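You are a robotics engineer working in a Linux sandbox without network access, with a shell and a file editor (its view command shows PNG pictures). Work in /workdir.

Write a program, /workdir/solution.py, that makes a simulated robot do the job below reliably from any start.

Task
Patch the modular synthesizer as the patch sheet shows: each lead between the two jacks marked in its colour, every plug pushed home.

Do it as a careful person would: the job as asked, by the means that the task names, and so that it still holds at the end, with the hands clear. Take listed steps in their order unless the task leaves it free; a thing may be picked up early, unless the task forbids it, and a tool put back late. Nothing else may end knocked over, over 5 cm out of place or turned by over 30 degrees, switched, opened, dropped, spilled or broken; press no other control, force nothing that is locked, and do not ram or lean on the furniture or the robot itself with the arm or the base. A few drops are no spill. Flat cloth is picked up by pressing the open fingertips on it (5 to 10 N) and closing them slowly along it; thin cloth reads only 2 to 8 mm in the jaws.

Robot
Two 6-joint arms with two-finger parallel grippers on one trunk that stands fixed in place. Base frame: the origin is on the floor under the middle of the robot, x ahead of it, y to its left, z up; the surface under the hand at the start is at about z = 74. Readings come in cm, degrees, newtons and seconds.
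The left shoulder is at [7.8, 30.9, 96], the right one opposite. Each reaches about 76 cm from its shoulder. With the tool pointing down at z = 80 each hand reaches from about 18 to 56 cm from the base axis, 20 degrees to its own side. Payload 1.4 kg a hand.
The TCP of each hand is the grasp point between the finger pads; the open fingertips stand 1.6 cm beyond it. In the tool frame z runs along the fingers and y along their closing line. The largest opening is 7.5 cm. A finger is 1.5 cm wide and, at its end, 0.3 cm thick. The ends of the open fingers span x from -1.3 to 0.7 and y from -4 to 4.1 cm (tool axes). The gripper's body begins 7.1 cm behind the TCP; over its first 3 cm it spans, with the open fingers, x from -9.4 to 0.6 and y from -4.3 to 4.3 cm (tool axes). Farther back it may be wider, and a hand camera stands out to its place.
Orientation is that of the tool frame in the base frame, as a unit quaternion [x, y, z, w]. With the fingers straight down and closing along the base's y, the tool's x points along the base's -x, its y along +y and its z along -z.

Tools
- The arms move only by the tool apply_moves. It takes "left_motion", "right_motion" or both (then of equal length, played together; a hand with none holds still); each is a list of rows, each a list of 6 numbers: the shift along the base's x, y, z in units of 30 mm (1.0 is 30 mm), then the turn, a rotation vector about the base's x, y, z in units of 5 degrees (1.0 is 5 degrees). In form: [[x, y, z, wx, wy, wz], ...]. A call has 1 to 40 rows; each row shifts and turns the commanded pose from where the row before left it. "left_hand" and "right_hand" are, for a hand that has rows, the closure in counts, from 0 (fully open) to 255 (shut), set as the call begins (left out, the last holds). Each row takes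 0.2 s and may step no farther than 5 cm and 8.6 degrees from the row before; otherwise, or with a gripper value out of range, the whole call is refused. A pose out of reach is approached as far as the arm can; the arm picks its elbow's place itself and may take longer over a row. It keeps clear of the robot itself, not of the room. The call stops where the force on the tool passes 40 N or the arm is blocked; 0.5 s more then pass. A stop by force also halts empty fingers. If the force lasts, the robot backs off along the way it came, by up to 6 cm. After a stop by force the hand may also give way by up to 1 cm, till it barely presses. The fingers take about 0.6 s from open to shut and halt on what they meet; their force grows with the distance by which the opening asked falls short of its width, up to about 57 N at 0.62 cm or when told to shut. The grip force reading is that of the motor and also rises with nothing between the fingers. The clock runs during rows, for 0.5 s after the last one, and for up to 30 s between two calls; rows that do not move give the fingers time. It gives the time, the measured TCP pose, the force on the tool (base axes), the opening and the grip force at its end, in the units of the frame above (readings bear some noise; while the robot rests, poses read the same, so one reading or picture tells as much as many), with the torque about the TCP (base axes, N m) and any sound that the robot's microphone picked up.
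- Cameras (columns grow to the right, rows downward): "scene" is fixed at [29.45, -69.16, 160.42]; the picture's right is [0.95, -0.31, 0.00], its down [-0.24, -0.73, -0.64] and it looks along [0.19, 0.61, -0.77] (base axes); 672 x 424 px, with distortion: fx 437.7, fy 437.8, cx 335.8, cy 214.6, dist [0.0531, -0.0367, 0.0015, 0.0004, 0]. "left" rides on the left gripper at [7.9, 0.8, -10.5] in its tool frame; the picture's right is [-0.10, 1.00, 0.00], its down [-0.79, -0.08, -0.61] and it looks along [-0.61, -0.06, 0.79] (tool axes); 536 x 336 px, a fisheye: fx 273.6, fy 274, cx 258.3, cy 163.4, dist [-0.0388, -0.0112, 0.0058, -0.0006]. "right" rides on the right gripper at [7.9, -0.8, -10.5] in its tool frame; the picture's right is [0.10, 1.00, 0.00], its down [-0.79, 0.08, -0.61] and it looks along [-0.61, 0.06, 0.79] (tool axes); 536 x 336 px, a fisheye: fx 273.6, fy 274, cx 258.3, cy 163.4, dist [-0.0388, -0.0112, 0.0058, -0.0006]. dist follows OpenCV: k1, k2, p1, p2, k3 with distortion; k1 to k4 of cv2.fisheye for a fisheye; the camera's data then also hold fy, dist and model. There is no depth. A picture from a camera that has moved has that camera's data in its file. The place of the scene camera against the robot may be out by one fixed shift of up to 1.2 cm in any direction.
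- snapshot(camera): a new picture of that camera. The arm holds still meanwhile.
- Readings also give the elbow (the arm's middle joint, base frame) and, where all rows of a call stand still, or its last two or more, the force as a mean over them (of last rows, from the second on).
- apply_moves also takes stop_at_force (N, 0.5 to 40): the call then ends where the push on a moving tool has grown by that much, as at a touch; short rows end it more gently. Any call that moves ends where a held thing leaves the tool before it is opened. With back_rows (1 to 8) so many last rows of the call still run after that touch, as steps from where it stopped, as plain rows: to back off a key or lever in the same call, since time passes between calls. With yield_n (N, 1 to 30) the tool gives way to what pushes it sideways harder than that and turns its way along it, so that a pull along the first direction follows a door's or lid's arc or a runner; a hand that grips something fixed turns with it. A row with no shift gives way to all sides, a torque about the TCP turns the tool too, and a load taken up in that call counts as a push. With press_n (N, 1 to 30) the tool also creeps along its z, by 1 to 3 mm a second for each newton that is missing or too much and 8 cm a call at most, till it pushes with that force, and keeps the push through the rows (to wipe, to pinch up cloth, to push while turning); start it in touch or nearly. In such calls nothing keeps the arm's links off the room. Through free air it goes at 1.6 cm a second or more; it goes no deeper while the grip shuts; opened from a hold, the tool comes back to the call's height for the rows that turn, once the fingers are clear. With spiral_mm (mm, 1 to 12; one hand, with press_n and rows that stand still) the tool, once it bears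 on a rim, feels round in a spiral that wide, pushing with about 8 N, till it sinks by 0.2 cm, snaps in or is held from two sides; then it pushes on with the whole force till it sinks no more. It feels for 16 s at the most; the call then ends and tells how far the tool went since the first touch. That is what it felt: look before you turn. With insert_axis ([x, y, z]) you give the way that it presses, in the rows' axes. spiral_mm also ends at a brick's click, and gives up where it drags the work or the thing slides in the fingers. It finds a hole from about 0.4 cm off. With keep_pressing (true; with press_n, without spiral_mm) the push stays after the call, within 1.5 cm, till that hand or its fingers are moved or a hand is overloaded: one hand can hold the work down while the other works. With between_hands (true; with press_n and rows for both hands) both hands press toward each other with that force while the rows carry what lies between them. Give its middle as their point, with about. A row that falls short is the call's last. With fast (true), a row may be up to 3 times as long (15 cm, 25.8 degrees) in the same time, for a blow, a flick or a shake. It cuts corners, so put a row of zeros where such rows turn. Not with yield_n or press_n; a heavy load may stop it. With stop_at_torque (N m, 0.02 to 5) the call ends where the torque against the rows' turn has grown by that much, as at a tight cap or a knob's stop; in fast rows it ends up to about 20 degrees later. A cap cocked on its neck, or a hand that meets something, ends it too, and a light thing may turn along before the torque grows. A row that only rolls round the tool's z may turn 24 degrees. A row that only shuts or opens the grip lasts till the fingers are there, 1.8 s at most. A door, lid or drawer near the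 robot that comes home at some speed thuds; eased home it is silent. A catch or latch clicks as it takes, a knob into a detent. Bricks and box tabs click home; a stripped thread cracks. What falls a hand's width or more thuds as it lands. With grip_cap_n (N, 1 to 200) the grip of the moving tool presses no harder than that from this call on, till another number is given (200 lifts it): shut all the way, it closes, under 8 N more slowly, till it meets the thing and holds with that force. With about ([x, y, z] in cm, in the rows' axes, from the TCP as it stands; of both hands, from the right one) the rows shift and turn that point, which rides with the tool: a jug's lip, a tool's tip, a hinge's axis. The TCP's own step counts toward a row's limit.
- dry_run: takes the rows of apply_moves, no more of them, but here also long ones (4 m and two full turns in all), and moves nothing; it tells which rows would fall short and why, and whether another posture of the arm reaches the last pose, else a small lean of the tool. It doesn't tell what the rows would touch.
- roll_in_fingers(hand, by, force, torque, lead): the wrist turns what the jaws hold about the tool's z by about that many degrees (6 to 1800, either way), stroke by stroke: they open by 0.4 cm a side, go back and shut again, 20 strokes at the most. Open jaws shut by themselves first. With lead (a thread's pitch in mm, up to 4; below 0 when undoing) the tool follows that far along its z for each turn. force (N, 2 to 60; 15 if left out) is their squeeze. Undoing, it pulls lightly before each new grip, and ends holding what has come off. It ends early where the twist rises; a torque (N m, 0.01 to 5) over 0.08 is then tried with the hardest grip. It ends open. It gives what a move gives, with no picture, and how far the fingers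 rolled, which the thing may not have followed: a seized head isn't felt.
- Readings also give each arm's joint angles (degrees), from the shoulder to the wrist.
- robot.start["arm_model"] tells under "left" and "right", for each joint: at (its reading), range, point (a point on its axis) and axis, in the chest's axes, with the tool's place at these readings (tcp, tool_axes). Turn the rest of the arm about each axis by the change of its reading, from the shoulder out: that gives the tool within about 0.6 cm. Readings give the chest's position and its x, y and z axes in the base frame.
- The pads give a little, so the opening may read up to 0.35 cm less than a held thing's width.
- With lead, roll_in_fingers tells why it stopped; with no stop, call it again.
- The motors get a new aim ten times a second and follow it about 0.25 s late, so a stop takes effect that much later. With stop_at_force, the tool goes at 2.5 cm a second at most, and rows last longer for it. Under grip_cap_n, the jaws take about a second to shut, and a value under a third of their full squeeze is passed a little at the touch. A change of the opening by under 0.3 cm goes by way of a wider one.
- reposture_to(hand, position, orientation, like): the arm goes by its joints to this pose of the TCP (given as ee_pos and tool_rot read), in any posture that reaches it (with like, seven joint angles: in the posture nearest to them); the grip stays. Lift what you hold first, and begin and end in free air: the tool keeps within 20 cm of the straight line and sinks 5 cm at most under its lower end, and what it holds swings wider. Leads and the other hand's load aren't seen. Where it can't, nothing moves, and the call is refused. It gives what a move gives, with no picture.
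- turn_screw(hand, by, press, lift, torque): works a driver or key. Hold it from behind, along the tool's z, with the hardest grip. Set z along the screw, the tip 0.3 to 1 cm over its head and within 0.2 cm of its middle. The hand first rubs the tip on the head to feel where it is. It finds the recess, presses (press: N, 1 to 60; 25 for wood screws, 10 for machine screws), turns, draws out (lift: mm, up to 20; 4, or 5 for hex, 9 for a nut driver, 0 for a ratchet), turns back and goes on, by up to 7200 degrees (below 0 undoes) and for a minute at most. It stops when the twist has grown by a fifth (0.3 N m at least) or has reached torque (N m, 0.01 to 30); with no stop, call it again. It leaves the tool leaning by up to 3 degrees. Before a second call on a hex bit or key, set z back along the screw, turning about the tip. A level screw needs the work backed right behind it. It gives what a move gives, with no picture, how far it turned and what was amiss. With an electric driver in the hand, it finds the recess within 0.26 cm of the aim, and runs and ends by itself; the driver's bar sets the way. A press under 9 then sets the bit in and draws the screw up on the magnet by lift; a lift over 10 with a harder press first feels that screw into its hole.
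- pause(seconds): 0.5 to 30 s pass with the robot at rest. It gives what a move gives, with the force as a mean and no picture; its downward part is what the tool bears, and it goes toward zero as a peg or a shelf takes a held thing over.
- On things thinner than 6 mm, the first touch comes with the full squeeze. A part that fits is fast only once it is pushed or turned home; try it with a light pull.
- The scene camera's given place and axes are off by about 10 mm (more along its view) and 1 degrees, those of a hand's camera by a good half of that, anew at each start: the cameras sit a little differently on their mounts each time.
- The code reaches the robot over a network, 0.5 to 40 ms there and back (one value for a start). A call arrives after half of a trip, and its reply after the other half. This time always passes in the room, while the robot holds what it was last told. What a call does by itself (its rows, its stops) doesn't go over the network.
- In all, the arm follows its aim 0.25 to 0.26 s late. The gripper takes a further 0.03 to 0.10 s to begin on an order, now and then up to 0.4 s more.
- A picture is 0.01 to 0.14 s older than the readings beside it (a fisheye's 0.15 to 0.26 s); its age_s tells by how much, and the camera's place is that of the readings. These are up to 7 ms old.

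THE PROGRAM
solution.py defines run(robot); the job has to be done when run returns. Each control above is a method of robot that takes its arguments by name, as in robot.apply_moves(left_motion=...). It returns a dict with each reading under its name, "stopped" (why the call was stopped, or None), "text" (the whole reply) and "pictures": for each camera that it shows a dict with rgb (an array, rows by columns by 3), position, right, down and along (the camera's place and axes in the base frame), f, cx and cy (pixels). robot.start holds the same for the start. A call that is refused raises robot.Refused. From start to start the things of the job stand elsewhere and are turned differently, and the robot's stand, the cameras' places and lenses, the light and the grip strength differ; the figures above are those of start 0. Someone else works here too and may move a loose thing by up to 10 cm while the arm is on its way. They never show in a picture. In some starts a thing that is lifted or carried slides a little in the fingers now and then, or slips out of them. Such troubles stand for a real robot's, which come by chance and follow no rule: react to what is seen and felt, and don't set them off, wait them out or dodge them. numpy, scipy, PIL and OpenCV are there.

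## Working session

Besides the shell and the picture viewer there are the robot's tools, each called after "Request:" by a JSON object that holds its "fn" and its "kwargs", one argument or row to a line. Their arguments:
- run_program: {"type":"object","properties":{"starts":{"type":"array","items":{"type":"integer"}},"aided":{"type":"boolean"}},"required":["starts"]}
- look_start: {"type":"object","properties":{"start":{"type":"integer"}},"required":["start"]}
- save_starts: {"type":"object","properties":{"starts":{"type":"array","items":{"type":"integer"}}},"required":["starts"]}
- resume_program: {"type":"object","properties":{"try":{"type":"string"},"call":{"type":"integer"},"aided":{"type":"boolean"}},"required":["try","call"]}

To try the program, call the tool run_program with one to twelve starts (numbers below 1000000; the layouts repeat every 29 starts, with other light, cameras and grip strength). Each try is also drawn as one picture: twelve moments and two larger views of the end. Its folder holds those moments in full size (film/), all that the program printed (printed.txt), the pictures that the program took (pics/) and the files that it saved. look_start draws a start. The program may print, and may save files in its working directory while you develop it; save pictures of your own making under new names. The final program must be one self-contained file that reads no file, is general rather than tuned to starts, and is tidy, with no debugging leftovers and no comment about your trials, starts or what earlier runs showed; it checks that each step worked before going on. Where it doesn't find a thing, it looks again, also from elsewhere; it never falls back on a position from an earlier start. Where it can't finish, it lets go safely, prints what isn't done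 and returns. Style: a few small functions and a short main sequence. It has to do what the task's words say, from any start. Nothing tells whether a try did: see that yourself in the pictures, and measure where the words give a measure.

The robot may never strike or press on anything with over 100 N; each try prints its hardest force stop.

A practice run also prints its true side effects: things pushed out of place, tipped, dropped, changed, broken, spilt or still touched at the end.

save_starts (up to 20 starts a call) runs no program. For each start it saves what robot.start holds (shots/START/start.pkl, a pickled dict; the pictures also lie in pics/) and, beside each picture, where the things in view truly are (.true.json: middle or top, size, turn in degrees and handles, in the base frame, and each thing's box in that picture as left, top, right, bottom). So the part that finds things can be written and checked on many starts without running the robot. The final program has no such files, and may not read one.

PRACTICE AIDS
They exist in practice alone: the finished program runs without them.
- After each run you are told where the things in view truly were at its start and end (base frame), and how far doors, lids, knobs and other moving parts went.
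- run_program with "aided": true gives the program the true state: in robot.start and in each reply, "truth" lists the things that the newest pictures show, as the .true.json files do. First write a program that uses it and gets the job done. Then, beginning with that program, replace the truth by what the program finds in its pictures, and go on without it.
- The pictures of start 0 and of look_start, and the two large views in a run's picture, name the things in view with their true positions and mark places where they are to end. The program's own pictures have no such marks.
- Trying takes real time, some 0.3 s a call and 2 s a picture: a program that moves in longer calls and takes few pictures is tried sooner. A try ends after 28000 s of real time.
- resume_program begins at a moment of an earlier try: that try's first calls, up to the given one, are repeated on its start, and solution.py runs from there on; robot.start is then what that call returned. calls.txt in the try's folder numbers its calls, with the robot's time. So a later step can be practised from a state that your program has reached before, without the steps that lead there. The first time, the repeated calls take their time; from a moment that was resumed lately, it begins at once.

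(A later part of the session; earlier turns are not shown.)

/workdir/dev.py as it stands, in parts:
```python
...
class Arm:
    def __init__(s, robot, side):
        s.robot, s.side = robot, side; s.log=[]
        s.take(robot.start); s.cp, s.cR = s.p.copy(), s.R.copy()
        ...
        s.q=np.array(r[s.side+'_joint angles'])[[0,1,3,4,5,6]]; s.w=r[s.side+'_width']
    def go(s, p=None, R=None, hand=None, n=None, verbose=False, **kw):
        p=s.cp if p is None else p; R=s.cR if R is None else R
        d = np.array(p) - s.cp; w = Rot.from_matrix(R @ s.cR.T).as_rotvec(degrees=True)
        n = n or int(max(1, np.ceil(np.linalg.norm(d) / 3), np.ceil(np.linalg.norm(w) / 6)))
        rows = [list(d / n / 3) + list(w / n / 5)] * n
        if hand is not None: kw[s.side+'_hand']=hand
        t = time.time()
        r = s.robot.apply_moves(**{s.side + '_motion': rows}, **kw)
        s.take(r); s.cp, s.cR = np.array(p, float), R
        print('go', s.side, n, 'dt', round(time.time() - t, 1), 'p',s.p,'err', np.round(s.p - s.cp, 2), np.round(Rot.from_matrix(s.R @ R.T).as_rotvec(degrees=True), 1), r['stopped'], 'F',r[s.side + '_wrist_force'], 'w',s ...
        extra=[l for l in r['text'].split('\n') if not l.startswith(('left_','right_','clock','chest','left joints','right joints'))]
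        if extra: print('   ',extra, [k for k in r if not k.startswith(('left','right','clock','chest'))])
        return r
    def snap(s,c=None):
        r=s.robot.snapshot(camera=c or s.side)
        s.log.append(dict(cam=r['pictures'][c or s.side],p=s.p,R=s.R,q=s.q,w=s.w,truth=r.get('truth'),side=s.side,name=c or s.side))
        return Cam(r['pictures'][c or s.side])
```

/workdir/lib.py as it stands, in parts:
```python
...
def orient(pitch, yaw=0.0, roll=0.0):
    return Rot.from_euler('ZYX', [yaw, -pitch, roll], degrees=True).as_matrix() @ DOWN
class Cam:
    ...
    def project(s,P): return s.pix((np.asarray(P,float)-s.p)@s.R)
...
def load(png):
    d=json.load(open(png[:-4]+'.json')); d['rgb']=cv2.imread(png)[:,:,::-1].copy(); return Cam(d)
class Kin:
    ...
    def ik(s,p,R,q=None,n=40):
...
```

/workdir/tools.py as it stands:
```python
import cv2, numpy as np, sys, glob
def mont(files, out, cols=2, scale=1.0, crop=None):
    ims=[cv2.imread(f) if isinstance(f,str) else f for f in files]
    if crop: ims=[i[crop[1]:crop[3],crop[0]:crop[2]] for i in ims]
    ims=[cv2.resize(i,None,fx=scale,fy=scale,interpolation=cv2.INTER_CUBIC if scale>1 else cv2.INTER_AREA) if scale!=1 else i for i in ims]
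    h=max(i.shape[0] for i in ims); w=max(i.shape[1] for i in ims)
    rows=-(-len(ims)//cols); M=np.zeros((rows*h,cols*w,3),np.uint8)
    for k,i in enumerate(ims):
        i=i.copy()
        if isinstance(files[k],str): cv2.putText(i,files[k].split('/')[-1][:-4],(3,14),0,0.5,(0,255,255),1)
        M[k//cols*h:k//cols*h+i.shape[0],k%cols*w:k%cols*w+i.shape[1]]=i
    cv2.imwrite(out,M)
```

View /workdir/tmp/a.png

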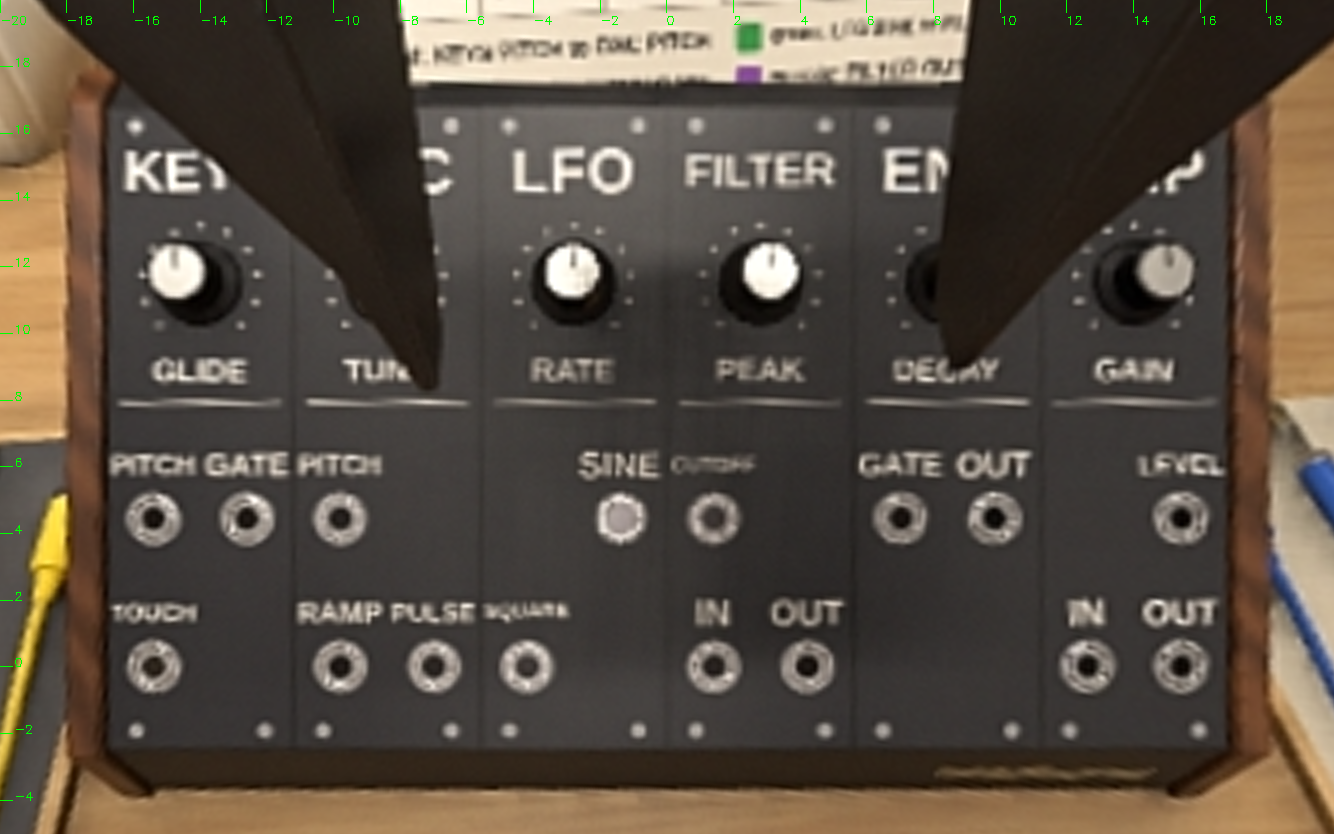

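```bash
cd /workdir; cat > a2.py <<'EOF'
from lib import *
log=pickle.load(open('runs/004_start0/log.pkl','rb'))
print([(i,l['name'],l['side'],l['w']) for i,l in enumerate(log)][12:])
def view(c,p,R,plane,y=0):
    a,b=np.meshgrid(np.arange(-14,14,.04),np.arange(-18,6,.04))
    P=np.stack([a,0*a+y,b],-1) if plane=='xz' else np.stack([0*a+y,a,b],-1)
    m=c.project(P@R.T+p).astype(np.float32)
    im=cv2.remap(c.rgb[:,:,::-1],m[...,0],m[...,1],cv2.INTER_CUBIC)
    im=np.clip((im/255.)**.6*400,0,255).astype(np.uint8)
    for k in range(-14,14,2):
        cv2.putText(im,str(k),(int((k+14)/.04),12),0,.4,(0,255,0))
        for j in range(-18,6,2):
            cv2.circle(im,(int((k+14)/.04),int((j+18)/.04)),2 if (k or j) else 4,(0,255,0),-1)
    for j in range(-18,6,2): cv2.putText(im,str(j),(0,int((j+18)/.04)),0,.4,(0,255,0))
    return im
r1=log[-1]; 
c=Cam(log[14]['cam']); print(r1['p'])
a=view(c,r1['p'],r1['R'],'xz',0.7)
c=Cam(log[16]['cam']); b=view(c,np.array([40.18,-6.32,101.26]),Rot.from_rotvec([.3,-1,-2.8],degrees=True).as_matrix()@orient(15,100),'yz',-1)
cv2.imwrite('tmp/a.png',np.hstack([a,b]))
EOF
python3 a2.py
```

```text
[(12, 'left', 'left', 7.46), (13, 'left', 'left', 7.46), (14, 'left', 'left', 7.46), (15, 'left', 'left', 7.46), (16, 'left', 'left', 7.46), (17, 'left', 'left', 7.46), (18, 'left', 'left', 7.46), (19, 'left', 'left', 7.46), (20, 'right', 'right', 7.51), (21, 'right', 'right', 1.39)]
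[ 41.77  -8.06 101.05]
```

View /workdir/tmp/a.png

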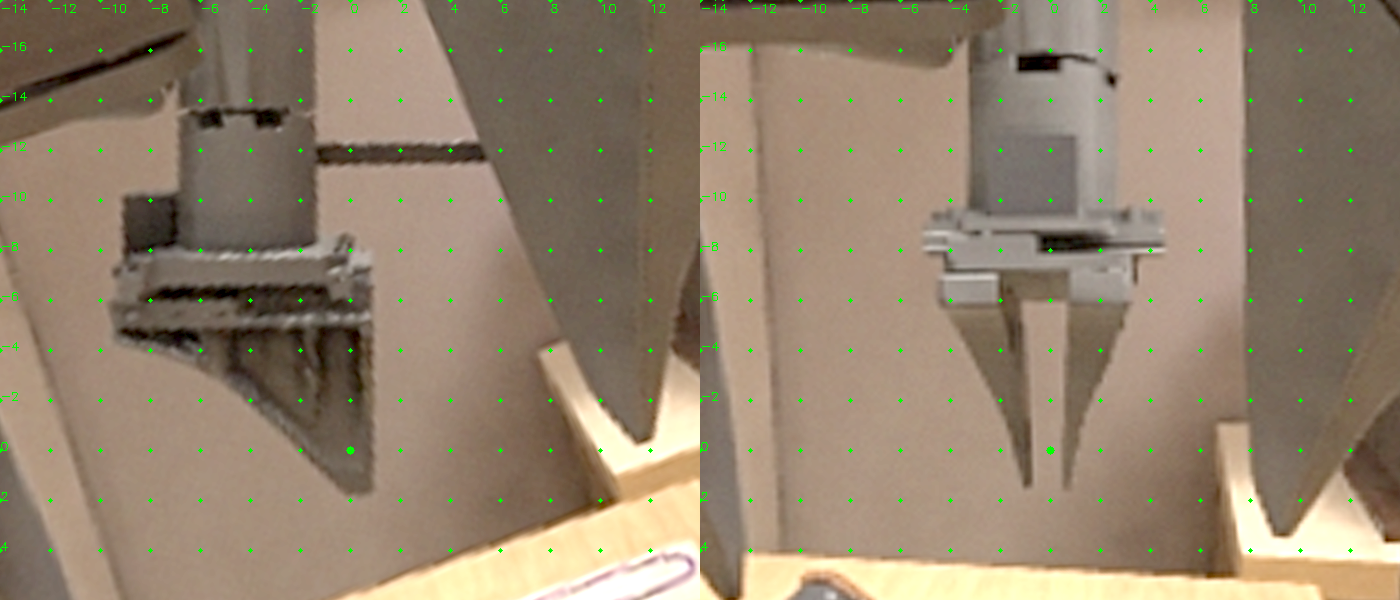

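```bash
cd /workdir; cat > solution.py <<'EOF'
import sys; sys.path.insert(0,'/workdir')
from dev import *
def run(robot):
    L, R = Arm(robot, 'left'), Arm(robot, 'right')
    L.go([42, 36, 90], orient(0))
    L.go([53, 38, 81], orient(-15)); L.snap()
    L.go([54, 30, 80], orient(-20)); L.snap()
    L.go([50, 31.9, 81], orient(45)); L.snap()
    L.go([50, 31.9, 79], orient(45),hand=170); L.snap(); L.snap('scene')
    L.go([45,36,92],orient(20))
    L.go([46,26,93],orient(25,-85)); L.snap()
    L.go([46,26,88],orient(25,-85)); L.snap()
    L.go([42,36,95],orient(20))
    R.go([40,-36,90],orient(0))
    R.go([52,-34,81],orient(-15)); R.snap()
    R.go([48,-31.7,80],orient(45),hand=170); R.snap()
    pickle.dump(L.log+R.log, open('log.pkl', 'wb'))
EOF
```

```text
(no output)
```

Request:
{"fn": "run_program", "kwargs": {
  "starts": [0]
}}

```text
start 0: the program ran to its end; ended at 24 s after 21 calls; force stops 0; side effects: none; picture: runs/005_start0/film.png
truly, at the start (base frame, cm): red patch lead middle [36.5, 34.0, 75.2]; red plug middle [51.1, 36.1, 75.6], turned -90.0 degrees; red plug middle [51.1, 31.9, 75.6], turned -90.0 degrees; blue patch lead middle [34.8, -25.9, 75.2]; blue plug middle [49.3, -23.3, 75.6], turned -88.0 degrees; blue plug middle [49.5, -27.5, 75.6], turned -88.0 degrees; yellow patch lead middle [36.5, 25.6, 75.2]; yellow plug middle [51.1, 27.7, 75.6], turned -90.0 degrees; green patch lead middle [36.5, 42.4, 75.2]; green plug middle [51.1, 44.5, 75.6], turned -90.0 degrees; green plug middle [51.1, 40.3, 75.6], turned -90.0 degrees; purple patch lead middle [35.5, -42.7, 75.2]; purple plug middle [50.0, -40.0, 75.6], turned -88.0 degrees; purple plug middle [50.1, -44.2, 75.6], turned -88.0 degrees; orange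 patch lead middle [35.1, -34.3, 75.2]; orange plug middle [49.6, -31.7, 75.6], turned -88.0 degrees
truly, at the end (base frame, cm): red patch lead middle [36.5, 34.0, 75.2]; red plug middle [51.1, 36.1, 75.6], turned -90.0 degrees; red plug middle [51.1, 31.9, 75.6], turned -90.0 degrees; blue patch lead middle [34.8, -25.9, 75.2]; blue plug middle [49.3, -23.3, 75.6], turned -88.0 degrees; blue plug middle [49.5, -27.5, 75.6], turned -88.0 degrees; yellow patch lead middle [36.5, 25.6, 75.2]; yellow plug middle [51.1, 27.7, 75.6], turned -90.0 degrees; yellow plug middle [51.1, 23.5, 75.6], turned -90.0 degrees; green patch lead middle [36.5, 42.4, 75.2]; green plug middle [51.1, 44.5, 75.6], turned -90.0 degrees; green plug middle [51.1, 40.3, 75.6], turned -90.0 degrees; purple patch lead middle [35.5, -42.7, 75.2]; purple plug middle [50.0, -40.0, 75.6], turned -88.0 degrees; purple plug middle [50.1, -44.2, 75.6], turned -88.0 degrees; orange patch lead middle [35.1, -34.3, 75.2]
go left 7 dt 1.9 p [41.28 36.22 90.29] err [-0.72  0.22  0.29] [-0.3  0.9 -0.5] None F [-8.7, -0.7, -2.7] w 7.46 0.1 2.0
go left 5 dt 1.4 p [49.59 37.34 84.09] err [-3.41 -0.66  3.09] [-0.5 -8.3 -0.2] None F [-14.3, -1.2, -1.7] w 7.46 0.0 3.3
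    ['left hand out of reach, approached as far as the arm can: row 4 (row 4: joint 4 at its end (1 is at the shoulder); short by 2.6 cm and 3.0 degrees)'] ['stopped', 'text', 'pictures']
go left 3 dt 0.9 p [50.07 35.54 84.23] err [-3.93  5.54  4.23] [ -0.3 -13.7  -0.8] None F [3.1, 0.2, 0.0] w 7.46 0.0 4.0
    ['left hand out of reach, approached as far as the arm can: row 1 (row 1: joint 4 at its end (1 is at the shoulder); short by 0.9 cm and 1.0 degrees)'] ['stopped', 'text', 'pictures']
go left 11 dt 2.6 p [43.53 37.25 83.23] err [-6.47  5.35  2.23] [-0.5 -5.1  0.8] None F [5.0, 0.3, -3.3] w 7.46 0.0 6.8
go left 1 dt 1.2 p [44.91 37.47 83.43] err [-5.09  5.57  4.43] [  0.5 -10.5   0.2] None F [0.0, -1.2, 4.0] w 2.45 0.1 8.1
go left 5 dt 1.5 p [41.46 41.57 95.89] err [-3.54  5.57  3.89] [  0.3 -14.    0.3] None F [-0.7, -0.9, -1.7] w 2.45 0.1 9.7
go left 15 dt 3.1 p [40.8  32.03 97.02] err [-5.2   6.03  4.02] [-9.2 -1.1  2.4] None F [-7.2, -2.1, -3.5] w 2.45 0.1 13.2
go left 2 dt 1.0 p [40.47 31.83 92.75] err [-5.53  5.83  4.75] [-9.7 -0.2  0.9] None F [-1.0, 0.9, 1.1] w 2.45 0.0 14.1
go left 15 dt 3.3 p [37.02 41.07 98.55] err [-4.98  5.07  3.55] [-0.8 -9.4 -2.6] None F [4.3, 0.4, 2.1] w 2.45 0.0 17.7
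go right 9 dt 2.2 p [ 39.29 -36.03  90.16] err [-0.71 -0.03  0.16] [0.1 0.8 1. ] None F [-6.6, 1.3, -1.5] w 7.51 0.2 20.0
go right 6 dt 2.4 p [ 50.97 -34.88  83.11] err [-1.03 -0.88  2.11] [  0.1 -10.6   0.2] None F [-15.0, 0.5, -3.8] w 7.51 0.0 21.6
    ['right hand out of reach, approached as far as the arm can: row 5 (row 5: joint 4 at its end (1 is at the shoulder); short by 1.7 cm and 2.0 degrees)'] ['stopped', 'text', 'pictures']
go right 11 dt 2.5 p [ 43.17 -32.5   80.81] err [-4.83 -0.8   0.81] [-0.5  1.  -0.5] None F [4.7, -1.8, -3.9] w 2.52 0.1 24.3
```

```bash
cd /workdir; python3 -c "
from tools import *
f=sorted(glob.glob('runs/005_start0/pics/*left.png'))[1:]+sorted(glob.glob('runs/005_start0/pics/*right.png'))[1:]; print(f)
mont([f[1],f[3],f[5],f[6]],'tmp/a.png',2,1.4)
from lib import *
c=load(f[1]); 
x,y=np.meshgrid(np.arange(44,58,.012),np.arange(44,32,-.012))
m=c.project(np.stack([x,y,0*x+75.6],-1)).astype(np.float32)
im=cv2.remap(c.rgb[:,:,::-1],m[...,0],m[...,1],cv2.INTER_CUBIC)
for k in range(44,58): cv2.line(im,(int((k-44)/.012),0),(int((k-44)/.012),15),(255,255,255))
cv2.imwrite('tmp/b.png',im)
"
```

```text
['runs/005_start0/pics/003_left.png', 'runs/005_start0/pics/005_left.png', 'runs/005_start0/pics/008_left.png', 'runs/005_start0/pics/010_left.png', 'runs/005_start0/pics/015_left.png', 'runs/005_start0/pics/017_left.png', 'runs/005_start0/pics/022_right.png', 'runs/005_start0/pics/024_right.png']
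```

View /workdir/tmp/a.png

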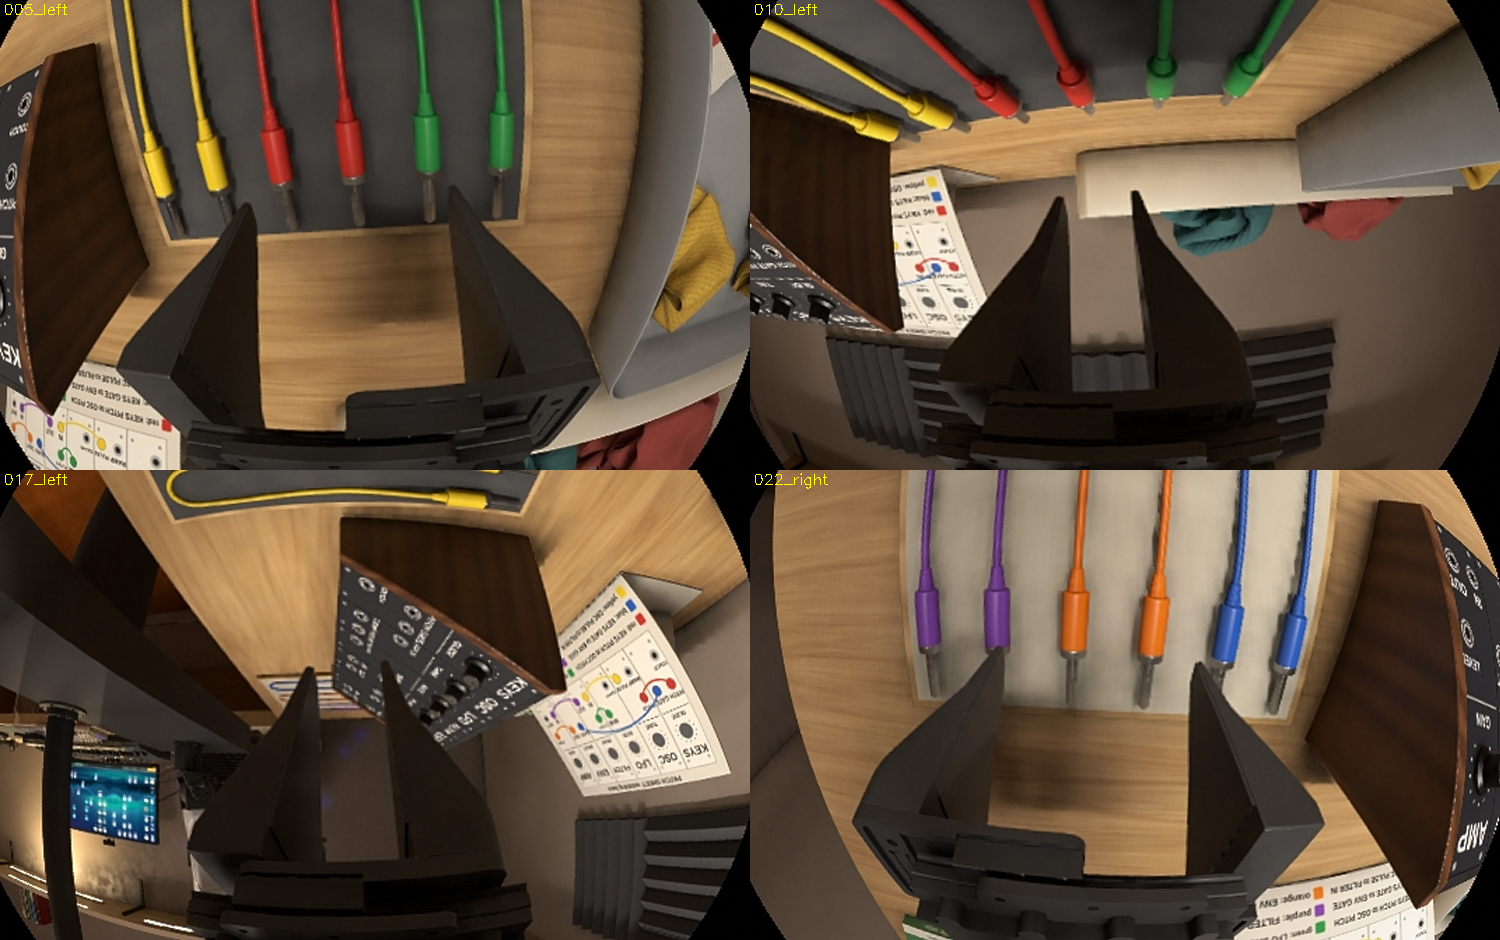

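View /workdir/tmp/b.png

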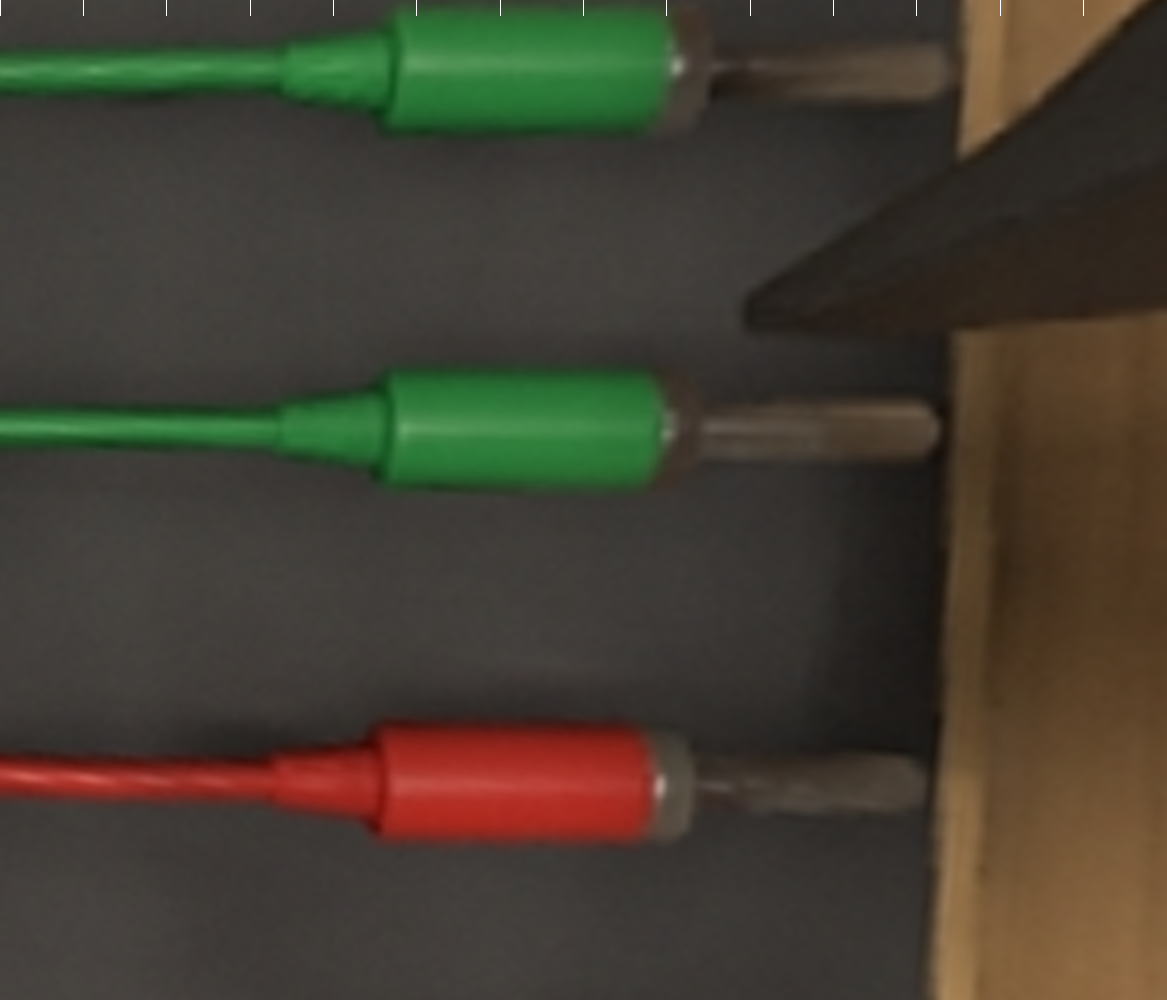

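```bash
cd /workdir
cat > a3.py <<'EOF'
from lib import *
from scipy.optimize import least_squares
np.set_printoptions(precision=2,suppress=True,linewidth=160)
UP=[0,1,2,5,6,8,9,11]; LO=[0,2,3,4,6,7,10,11]
def model(g):
    J=[((c-5.5)*2.8,g[0]*r,g[1]) for r,cs in ((1,UP),(0,LO)) for c in cs]
    S=[((m-2.5)*5.6+s*g[2],v,0) for m in range(6) for s in (-1,1) for v in (g[3],g[4])]
    return np.array(J+S)
G0=[4.45,.1,1.93,-1.95,16.2]
PX=.05
a=np.arange(-24,25)*PX; rr=np.hypot(*np.meshgrid(a,a))
RING=cv2.GaussianBlur(((rr<.83)*1.-(rr<.4)*1.2).astype(np.float32),(0,0),1.5)[4:-4,4:-4]
DOT=cv2.GaussianBlur((rr<.22).astype(np.float32),(0,0),1.5)[15:-15,15:-15]
def measure(c,R,t,P,reach):
    g=c.rgb.astype(np.float32).mean(2); out=[];idx=[]
    for i,p in enumerate(P):
        T=RING if i<16 else DOT; n=T.shape[0]//2+reach
        a=np.arange(-n,n+1)*PX; u,v=np.meshgrid(a,a)
        m=c.project((p+np.stack([u,v,0*u],-1))@R.T+t).astype(np.float32)
        if m.min()<0 or m[...,0].max()>535 or m[...,1].max()>335: continue
        s=cv2.matchTemplate(cv2.remap(g,m[...,0],m[...,1],cv2.INTER_CUBIC),T,cv2.TM_CCOEFF_NORMED)
        y,x=np.unravel_index(s.argmax(),s.shape)
        if s[y,x]<(.6 if i<16 else .8) or min(x,y)==0 or max(x,y)==2*reach: continue
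        sub=lambda a,b,c:.5*(a-c)/(a-2*b+c)
        d=np.array([x+sub(*s[y,x-1:x+2])-reach,y+sub(*s[y-1:y+2,x])-reach,0])*PX
        out.append(c.project(R@(p+d)+t)); idx.append(i)
    return np.array(idx),np.array(out)
def pnp(c,R,t,P,uv,sc=1.):
    f=lambda x:(c.project(P@(Rot.from_rotvec(x[:3]).as_matrix()@R).T+t+x[3:])-uv).ravel()
    r=least_squares(f,np.zeros(6),loss='cauchy',f_scale=sc,x_scale=[.05]*3+[1]*3)
    return Rot.from_rotvec(r.x[:3]).as_matrix()@R,t+r.x[3:],r.fun.reshape(-1,2)
def fit(c,R,t,g=G0):
    P=model(g)
    for reach,sc in((24,4),(10,1),(5,.4)):
        i,uv=measure(c,R,t,P,reach)
        if len(i)<8: return None
        R,t,e=pnp(c,R,t,P[i],uv,sc)
    ok=np.linalg.norm(e,axis=1)<1
    return R,t,i[ok],uv[ok],e[ok]
def angles(R):
    return np.degrees([np.arctan2(R[0,0],-R[1,0]),np.arcsin(R[2,1]),np.arcsin(R[2,0])])
if __name__=='__main__':
    log=pickle.load(open('runs/004_start0/log.pkl','rb'))
    R0=Rot.from_rotvec([0,-.04,-.05]).as_matrix()@np.array([[0,-1,0],[np.cos(.6),0,np.sin(.6)],[-np.sin(.6),0,np.cos(.6)]]).T; t0=np.array([40.9,-1.56,81.4])
    V=[]
    for l in log[:11]:
        c=Cam(l['cam']); r=fit(c,R0,t0)
        if r is None: print('fail'); continue
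        print(l['q'],'n',len(r[2]),'rms %.2f'%r[4].std(),'t',r[1],'yaw,slope,roll',angles(r[0])); V.append((c,)+r)
    def f(x):
        P=model(x[:5]); o=[]
        for k,(c,R,t,i,uv,e) in enumerate(V):
            y=x[5+6*k:11+6*k]; o.append((c.project(P[i]@(Rot.from_rotvec(y[:3]).as_matrix()@R).T+t+y[3:])-uv).ravel())
        return np.concatenate(o)
    r=least_squares(f,np.r_[G0,np.zeros(6*len(V))],loss='cauchy',f_scale=.3); print(np.round(r.x[:5],3).tolist(),r.fun.std())
    pickle.dump([(c.d,Rot.from_rotvec(r.x[5+6*k:8+6*k]).as_matrix()@R,t+r.x[8+6*k:11+6*k]) for k,(c,R,t,*_) in enumerate(V)],open('tmp/V.pkl','wb'))
EOF
python3 a3.py
```

```text
[33.  25.8 71.7 72.9 94.6 31.2] n 37 rms 0.17 t [41.26 -1.25 80.88] yaw,slope,roll [-2.39 36.74 -0.62]
[41.4 40.6 47.1 82.7 95.5 39.8] n 35 rms 0.10 t [40.96 -1.57 81.38] yaw,slope,roll [-2.65 37.31 -0.21]
[44.1 46.3 38.2 86.6 95.9 40.4] n 35 rms 0.11 t [40.76 -0.65 81.37] yaw,slope,roll [-3.53 37.3  -0.28]
[44.3 46.7 50.8 81.3 94.6 40.5] n 33 rms 0.14 t [40.46 -0.87 80.1 ] yaw,slope,roll [-3.49 36.83  0.31]
[34.1 34.1 74.  73.9 92.  40.4] n 8 rms 0.04 t [41.3  -2.5  81.17] yaw,slope,roll [-1.52 37.04 -0.31]
[25.6 25.6 86.2 69.9 91.5 32.8] n 8 rms 0.04 t [41.14 -1.21 80.99] yaw,slope,roll [-3.5  37.34 -0.83]
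[23.  31.9 63.6 82.1 91.5 29.6] n 8 rms 0.04 t [41.67 -1.77 81.5 ] yaw,slope,roll [-3.21 36.12 -1.24]
fail
fail
[37.1 30.2 63.5 71.4 90.7  3.1] n 33 rms 0.14 t [41.02 -1.66 81.42] yaw,slope,roll [-4.35 38.09  0.32]
fail
[4.441, 0.012, 1.931, -1.931, 16.213] 0.07565600919971473
```

```bash
cd /workdir; python3 - <<'EOF'
s=open('a3.py').read()
s=s.replace('(c-5.5)*2.8','(c-5.5)*2.9').replace('(m-2.5)*5.6','(m-2.5)*5.8').replace('G0=[4.45,.1,1.93,-1.95,16.2]','G0=[4.6,0,2,-2,16.8]').replace('rr<.83','rr<.85')
s=s.replace('''def fit(c,R,t,g=G0):
    P=model(g)
''','''def rect(c,R,t,u0,u1,v0,v1,px):
    u,v=np.meshgrid(np.arange(u0,u1+px/2,px),np.arange(v0,v1+px/2,px))
    m=c.project(np.stack([u,v,0*u],-1)@R.T+t).astype(np.float32)
    return cv2.remap(c.rgb,m[...,0],m[...,1],cv2.INTER_CUBIC),u,v
def coarse(c,R,t,P):
    im,u,v=rect(c,R,t,-22,22,-6,10,.1)
    g=im.min(2).astype(np.float32)
    T=cv2.resize(RING,None,fx=.5,fy=.5,interpolation=cv2.INTER_AREA); T=cv2.GaussianBlur(np.pad(T,1,mode='edge')[:21,:21],(0,0),.5)
    s=cv2.matchTemplate(np.pad(g,10,mode='edge'),T,cv2.TM_CCOEFF_NORMED)
    s=cv2.GaussianBlur(cv2.dilate(np.maximum(s-.4,0),np.ones((7,7))),(0,0),2)
    acc=sum(s[int(round((p[1]+6)/.1))-40:,int(round((p[0]+22)/.1))-40:][:81,:81] for p in P[:16])
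    y,x=np.unravel_index(acc.argmax(),acc.shape)
    return t+R@[(x-40)*.1,(y-40)*.1,0]
def fit(c,R,t,g=G0):
    P=model(g); t=coarse(c,R,t,P)
''')
s=s.replace("t0=np.array([40.9,-1.56,81.4])","t0=np.array([41.6,-1.4,80.4])")
open('a3.py','w').write(s)
EOF
python3 a3.py
```

```text
[33.  25.8 71.7 72.9 94.6 31.2] n 36 rms 0.07 t [41.68 -1.62 79.99] yaw,slope,roll [-2.42 36.53 -0.59]
[41.4 40.6 47.1 82.7 95.5 39.8] n 35 rms 0.05 t [41.36 -1.66 80.49] yaw,slope,roll [-2.65 37.06 -0.21]
[44.1 46.3 38.2 86.6 95.9 40.4] n 35 rms 0.05 t [41.17 -0.64 80.5 ] yaw,slope,roll [-3.51 37.05 -0.3 ]
[44.3 46.7 50.8 81.3 94.6 40.5] n 33 rms 0.07 t [40.89 -0.87 79.35] yaw,slope,roll [-3.48 36.59  0.29]
[34.1 34.1 74.  73.9 92.  40.4] n 30 rms 0.10 t [41.86  1.18 80.42] yaw,slope,roll [-1.53 37.03 -0.29]
[25.6 25.6 86.2 69.9 91.5 32.8] n 35 rms 0.07 t [41.74  1.18 80.32] yaw,slope,roll [-3.56 37.3  -0.79]
[23.  31.9 63.6 82.1 91.5 29.6] n 37 rms 0.04 t [42.12  0.6  80.73] yaw,slope,roll [-3.18 36.07 -1.34]
[ 36.4  21.2  74.9  66.1 103.6  39. ] n 38 rms 0.07 t [43.71 -1.38 81.4 ] yaw,slope,roll [-2.47 41.35 -0.03]
[25.8 22.4 75.  71.1 91.4  4. ] n 34 rms 0.04 t [40.38  0.69 79.82] yaw,slope,roll [-6.34 35.52 -1.04]
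[37.1 30.2 63.5 71.4 90.7  3.1] n 33 rms 0.06 t [41.34 -2.11 80.53] yaw,slope,roll [-4.4  37.93  0.37]
[32.3 26.9 70.2 77.5 97.8 55.6] n 37 rms 0.05 t [42.58  0.58 80.44] yaw,slope,roll [ 0.59 37.11 -0.64]
[4.601, 0.008, 2.0, -2.0, 16.796] 0.06047313596821539
```

```bash
cd /workdir; python3 - <<'EOF'
s=open('dev.py').read()
s=s.replace("s.robot, s.side = robot, side; s.log=[]","s.robot, s.side = robot, side; s.log=[]; s.kin=Kin(robot.start['arm_model'][side])")
s=s.replace("n=None, verbose=False, **kw):","n=None, rest=2, **kw):")
s=s.replace("        rows = [list(d / n / 3) + list(w / n / 5)] * n\n","""        rows = [list(d / n / 3) + list(w / n / 5)] * n + [[0.]*6]*rest
        q=s.q
        for k in range(1,n+1):
            q,e=s.kin.ik(s.cp+d*k/n,Rot.from_rotvec(w*k/n,degrees=True).as_matrix()@s.cR,q)
            if e>.1 or (np.minimum(q-s.kin.lim[:,0],s.kin.lim[:,1]-q)<1).any(): print('UNREACHABLE',p,q); return None
""")
s=s.replace("truth=r.get('truth')","cp=s.cp,cR=s.cR,truth=r.get('truth')")
open('dev.py','w').write(s)
EOF
cat > solution.py <<'EOF'
import sys; sys.path.insert(0,'/workdir')
from dev import *
def run(robot):
    L = Arm(robot, 'left')
    L.go([38, 25, 98], orient(15))
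    for p,o in [((38,2,97),(10,0)),((38,10,97),(10,0)),((36,3,92),(0,0)),((40,3,99),(25,0)),((40,10,98),(10,-30)),((38,5,98),(10,20)),((38,5,89),(-8,0))]:
        L.go(p,orient(*o),hand=210); L.snap()
    robot.pause(seconds=2); L.go(n=1); L.snap()
    print(robot.dry_run(left_motion=[[0,0,0,0,0,0]]))
    p=L.cp.copy()
    for ax in (1,0,2):
        for d in (.2,.4,.8,.6,.4,0):
            L.go(p+np.eye(3)[ax]*d); L.snap()
    for d in (2,4,2,0):
        L.go(p,orient(-8+d)); L.snap()
    pickle.dump(L.log, open('log.pkl', 'wb'))
EOF
cat > a4.py <<'EOF'
from a3 import *
import sys
log=pickle.load(open(sys.argv[1]+'/log.pkl','rb'))
R0=Rot.from_rotvec([0,-.04,-.05]).as_matrix()@np.array([[0,-1,0],[np.cos(.6),0,np.sin(.6)],[-np.sin(.6),0,np.cos(.6)]]).T; t0=np.array([41.6,-1.,80.4])
for l in log:
    c=Cam(l['cam']); r=fit(c,R0,t0)
    if r is None: print('fail'); continue
    R,t=r[:2]
    tcp=R0@R.T@(l['p']-t)+t0
    print('cmd',l['cp'],'read-cmd',l['p']-l['cp'],'true-read',tcp-l['p'],'rot read-cmd',Rot.from_matrix(l['R']@l['cR'].T).as_rotvec(degrees=True).round(1),'true-read',Rot.from_matrix(R0@R.T).as_rotvec(degrees=True).round(1),len(r[2]))
EOF
```

```text
(no output)
```

Request:
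{"fn": "run_program", "kwargs": {
  "starts": [0]
}}

```text
start 0: the program ran to its end; ended at 46 s after 63 calls; force stops 0; side effects: none; picture: runs/006_start0/film.png
truly, at the start (base frame, cm): red patch lead middle [36.5, 34.0, 75.2]; red plug middle [51.1, 36.1, 75.6], turned -90.0 degrees; red plug middle [51.1, 31.9, 75.6], turned -90.0 degrees; blue patch lead middle [34.8, -25.9, 75.2]; blue plug middle [49.3, -23.3, 75.6], turned -88.0 degrees; blue plug middle [49.5, -27.5, 75.6], turned -88.0 degrees; yellow patch lead middle [36.5, 25.6, 75.2]; yellow plug middle [51.1, 27.7, 75.6], turned -90.0 degrees; green patch lead middle [36.5, 42.4, 75.2]; green plug middle [51.1, 44.5, 75.6], turned -90.0 degrees; green plug middle [51.1, 40.3, 75.6], turned -90.0 degrees; purple patch lead middle [35.5, -42.7, 75.2]; purple plug middle [50.0, -40.0, 75.6], turned -88.0 degrees; purple plug middle [50.1, -44.2, 75.6], turned -88.0 degrees; orange patch lead middle [35.1, -34.3, 75.2]; orange plug middle [49.6, -31.7, 75.6], turned -88.0 degrees
truly, at the end (base frame, cm): red patch lead middle [36.5, 34.0, 75.2]; red plug middle [51.1, 36.1, 75.6], turned -90.0 degrees; red plug middle [51.1, 31.9, 75.6], turned -90.0 degrees; blue patch lead middle [34.8, -25.9, 75.2]; blue plug middle [49.3, -23.3, 75.6], turned -88.0 degrees; blue plug middle [49.5, -27.5, 75.6], turned -88.0 degrees; yellow patch lead middle [36.5, 25.6, 75.2]; yellow plug middle [51.1, 27.7, 75.6], turned -90.0 degrees; yellow plug middle [51.1, 23.5, 75.6], turned -90.0 degrees; green patch lead middle [36.5, 42.4, 75.2]; green plug middle [51.1, 44.5, 75.6], turned -90.0 degrees; green plug middle [51.1, 40.3, 75.6], turned -90.0 degrees; purple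 patch lead middle [35.5, -42.7, 75.2]; purple plug middle [50.0, -40.0, 75.6], turned -88.0 degrees; purple plug middle [50.1, -44.2, 75.6], turned -88.0 degrees; orange patch lead middle [35.1, -34.3, 75.2]
go left 1 dt 1.1 p [38.02  5.3  89.23] err [ 0.02 -0.1   0.23] [ 0.1 -0.8  0.4] None F [-1.7, -0.3, 0.0] w 1.28 0.1 23.0
go left 1 dt 1.0 p [37.99  5.72 89.03] err [-0.01 -0.08  0.03] [ 0.4 -0.3  0.4] None F [5.0, -3.4, 1.5] w 1.28 0.0 24.1
go left 1 dt 1.0 p [37.95  5.68 89.02] err [-0.05  0.08  0.02] [ 0.4 -0.3  0.3] None F [3.7, -2.7, 1.4] w 1.28 0.1 25.3
go left 1 dt 0.7 p [37.87  5.57 89.04] err [-0.13  0.17  0.04] [ 0.5 -0.3  0.2] None F [-4.1, 3.2, -1.4] w 1.28 0.1 26.5
go left 1 dt 2.2 p [38.01  5.42 89.14] err [0.01 0.42 0.14] [ 0.2 -0.7  0.2] None F [-8.5, 6.1, -1.5] w 1.28 0.1 27.6
go left 1 dt 0.9 p [38.23  5.28 89.5 ] err [0.03 0.28 0.5 ] [-0.1 -1.1  0.1] None F [-9.8, 7.1, -2.9] w 1.28 0.0 28.8
go left 1 dt 0.7 p [38.34  5.22 89.49] err [-0.06  0.22  0.49] [-0.1 -1.1  0.1] None F [-9.7, 6.9, -1.3] w 1.28 0.1 29.9
go left 1 dt 0.9 p [38.72  5.1  89.48] err [-0.08  0.1   0.48] [-0.1 -1.1  0.2] None F [-10.3, 6.0, -1.4] w 1.28 0.1 31.1
go left 1 dt 0.7 p [38.69  5.06 89.49] err [0.09 0.06 0.49] [-0.1 -1.1  0.2] None F [-5.7, 3.5, -0.4] w 1.28 0.1 32.3
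go left 1 dt 1.0 p [38.66  5.01 89.51] err [0.26 0.01 0.51] [-0.1 -1.1  0.1] None F [3.4, -1.6, 2.0] w 1.28 0.0 33.4
go left 1 dt 0.7 p [38.17  5.29 88.73] err [ 0.17  0.29 -0.27] [0.6 0.  0.1] None F [7.0, -3.2, 1.5] w 1.28 0.0 34.6
go left 1 dt 0.8 p [38.16  5.3  88.74] err [ 0.16  0.3  -0.46] [0.7 0.1 0.1] None F [4.0, -1.8, 0.8] w 1.28 0.0 35.7
go left 1 dt 0.7 p [38.15  5.3  88.76] err [ 0.15  0.3  -0.64] [0.7 0.1 0.1] None F [3.3, -1.3, -1.1] w 1.28 0.1 36.9
go left 1 dt 0.7 p [37.9   5.47 88.86] err [-0.1   0.47 -0.94] [1.  0.6 0. ] None F [-4.2, 2.5, -3.6] w 1.28 0.1 38.1
go left 1 dt 0.6 p [37.91  5.46 88.87] err [-0.09  0.46 -0.73] [1.  0.6 0. ] None F [-0.6, 0.0, -0.8] w 1.28 0.2 39.2
go left 1 dt 0.7 p [37.91  5.44 88.86] err [-0.09  0.44 -0.54] [1.  0.6 0. ] None F [1.9, -1.7, -0.8] w 1.28 0.1 40.4
go left 1 dt 0.7 p [38.07  5.32 88.78] err [ 0.07  0.32 -0.22] [0.7 0.1 0.1] None F [3.5, -2.1, -0.8] w 1.28 0.2 41.5
go left 1 dt 0.9 p [38.03  5.21 88.27] err [ 0.03  0.21 -0.73] [ 0.5  1.5 -0. ] None F [10.3, -5.1, 1.5] w 1.28 0.0 42.7
go left 1 dt 0.7 p [38.02  5.1  88.37] err [ 0.02  0.1  -0.63] [-0.   1.4 -0.2] None F [9.8, -4.3, 0.1] w 1.28 0.0 43.8
go left 1 dt 0.9 p [37.92  5.16 89.01] err [-0.08  0.16  0.01] [ 0.2 -0.2 -0.2] None F [-5.9, 4.7, -1.6] w 1.28 0.1 45.0
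go left 1 dt 1.0 p [38.03  5.05 89.54] err [0.03 0.05 0.54] [ 0.  -1.1  0.1] None F [-9.6, 4.9, -1.7] w 1.28 0.1 46.4
```

```bash
cd /workdir; d=$(ls -d runs/* | tail -1); python3 a4.py $d; grep -v '^go' $d/printed.txt
```

```text
cmd [38.  2. 97.] read-cmd [-0.21  0.17  0.56] true-read [ 0.2  -0.62 -0.09] rot read-cmd [-0.9 -0.2 -0.5] true-read [-0.3  0.6 -0.1] 35
cmd [38. 10. 97.] read-cmd [ 0.13  0.07 -0.08] true-read [-0.29 -0.76 -0.04] rot read-cmd [0.7 0.5 0.6] true-read [-0.3  1.   0.2] 33
cmd [36.  3. 92.] read-cmd [-0.09  0.53  0.35] true-read [ 0.39 -0.6  -0.01] rot read-cmd [ 0.2 -0.9 -0.6] true-read [-0.3  0.4  0.4] 31
cmd [40.  3. 99.] read-cmd [ 0.05  0.03 -0.67] true-read [-0.   -0.46 -0.33] rot read-cmd [0.4 1.6 0.2] true-read [ 0.3  1.2 -0.1] 30
cmd [40. 10. 98.] read-cmd [-0.18  0.18  0.29] true-read [ 0.1  -0.86 -0.  ] rot read-cmd [ 0.1 -0.8  0.6] true-read [-0.4  0.6  0.4] 33
cmd [38.  5. 98.] read-cmd [-0.25  0.05  0.4 ] true-read [-0.25 -0.65 -0.01] rot read-cmd [-1.1 -0.1 -0.6] true-read [-0.3  0.8  0. ] 36
cmd [38.  5. 89.] read-cmd [-0.12  0.13  0.2 ] true-read [ 0.31 -0.79  0.16] rot read-cmd [ 0.3 -0.8  0.6] true-read [-0.5  0.3  0.8] 31
cmd [38.  5. 89.] read-cmd [-0.1   0.13  0.22] true-read [ 0.31 -0.81  0.18] rot read-cmd [ 0.1 -0.8  0.4] true-read [-0.7  0.3  0.5] 31
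cmd [38.   5.2 89. ] read-cmd [-0.01  0.03  0.22] true-read [ 0.31 -0.82  0.15] rot read-cmd [ 0.1 -0.8  0.4] true-read [-0.7  0.4  0.5] 31
cmd [38.   5.4 89. ] read-cmd [ 0.02 -0.1   0.23] true-read [ 0.32 -0.82  0.16] rot read-cmd [ 0.1 -0.8  0.4] true-read [-0.7  0.4  0.5] 31
cmd [38.   5.8 89. ] read-cmd [-0.01 -0.08  0.03] true-read [ 0.33 -0.8   0.16] rot read-cmd [ 0.4 -0.3  0.4] true-read [-0.7  0.5  0.6] 31
cmd [38.   5.6 89. ] read-cmd [-0.05  0.08  0.02] true-read [ 0.37 -0.74  0.16] rot read-cmd [ 0.4 -0.3  0.3] true-read [-0.7  0.5  0.6] 31
cmd [38.   5.4 89. ] read-cmd [-0.13  0.17  0.04] true-read [ 0.42 -0.69  0.18] rot read-cmd [ 0.5 -0.3  0.2] true-read [-0.8  0.4  0.8] 31
cmd [38.  5. 89.] read-cmd [0.01 0.42 0.14] true-read [ 0.45 -0.62  0.17] rot read-cmd [ 0.2 -0.7  0.2] true-read [-0.8  0.4  0.8] 31
cmd [38.2  5.  89. ] read-cmd [0.03 0.28 0.5 ] true-read [ 0.46 -0.63  0.23] rot read-cmd [-0.1 -1.1  0.1] true-read [-0.8  0.3  0.8] 31
cmd [38.4  5.  89. ] read-cmd [-0.06  0.22  0.49] true-read [ 0.45 -0.61  0.2 ] rot read-cmd [-0.1 -1.1  0.1] true-read [-0.7  0.3  0.8] 31
cmd [38.8  5.  89. ] read-cmd [-0.08  0.1   0.48] true-read [ 0.4  -0.72  0.19] rot read-cmd [-0.1 -1.1  0.2] true-read [-0.8  0.3  0.7] 31
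cmd [38.6  5.  89. ] read-cmd [0.09 0.06 0.49] true-read [ 0.4  -0.66  0.21] rot read-cmd [-0.1 -1.1  0.2] true-read [-0.7  0.3  0.8] 31
cmd [38.4  5.  89. ] read-cmd [0.26 0.01 0.51] true-read [ 0.41 -0.61  0.19] rot read-cmd [-0.1 -1.1  0.1] true-read [-0.7  0.4  0.8] 31
cmd [38.  5. 89.] read-cmd [ 0.17  0.29 -0.27] true-read [ 0.42 -0.6   0.14] rot read-cmd [0.6 0.  0.1] true-read [-0.7  0.5  0.8] 31
cmd [38.   5.  89.2] read-cmd [ 0.16  0.3  -0.46] true-read [ 0.45 -0.63  0.12] rot read-cmd [0.7 0.1 0.1] true-read [-0.7  0.4  0.8] 31
cmd [38.   5.  89.4] read-cmd [ 0.15  0.3  -0.64] true-read [ 0.45 -0.63  0.11] rot read-cmd [0.7 0.1 0.1] true-read [-0.7  0.4  0.8] 31
cmd [38.   5.  89.8] read-cmd [-0.1   0.47 -0.94] true-read [ 0.45 -0.62  0.11] rot read-cmd [1.  0.6 0. ] true-read [-0.8  0.4  0.9] 30
cmd [38.   5.  89.6] read-cmd [-0.09  0.46 -0.73] true-read [ 0.44 -0.61  0.11] rot read-cmd [1.  0.6 0. ] true-read [-0.8  0.4  0.9] 30
cmd [38.   5.  89.4] read-cmd [-0.09  0.44 -0.54] true-read [ 0.43 -0.61  0.13] rot read-cmd [1.  0.6 0. ] true-read [-0.7  0.5  0.9] 30
cmd [38.  5. 89.] read-cmd [ 0.07  0.32 -0.22] true-read [ 0.42 -0.58  0.15] rot read-cmd [0.7 0.1 0.1] true-read [-0.7  0.5  0.8] 31
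cmd [38.  5. 89.] read-cmd [ 0.03  0.21 -0.73] true-read [ 0.39 -0.57 -0.03] rot read-cmd [ 0.5  1.5 -0. ] true-read [-0.6  0.9  0.8] 30
cmd [38.  5. 89.] read-cmd [ 0.02  0.1  -0.63] true-read [ 0.37 -0.58  0.07] rot read-cmd [-0.   1.4 -0.2] true-read [-0.7  0.7  0.7] 31
cmd [38.  5. 89.] read-cmd [-0.08  0.16  0.01] true-read [ 0.47 -0.64  0.12] rot read-cmd [ 0.2 -0.2 -0.2] true-read [-0.8  0.3  0.7] 31
cmd [38.  5. 89.] read-cmd [0.03 0.05 0.54] true-read [ 0.36 -0.77  0.19] rot read-cmd [ 0.  -1.1  0.1] true-read [-0.7  0.3  0.5] 31
{'stopped': None, 'text': 'every row is in reach', 'every row is in reach': '', 'pictures': {}}
```

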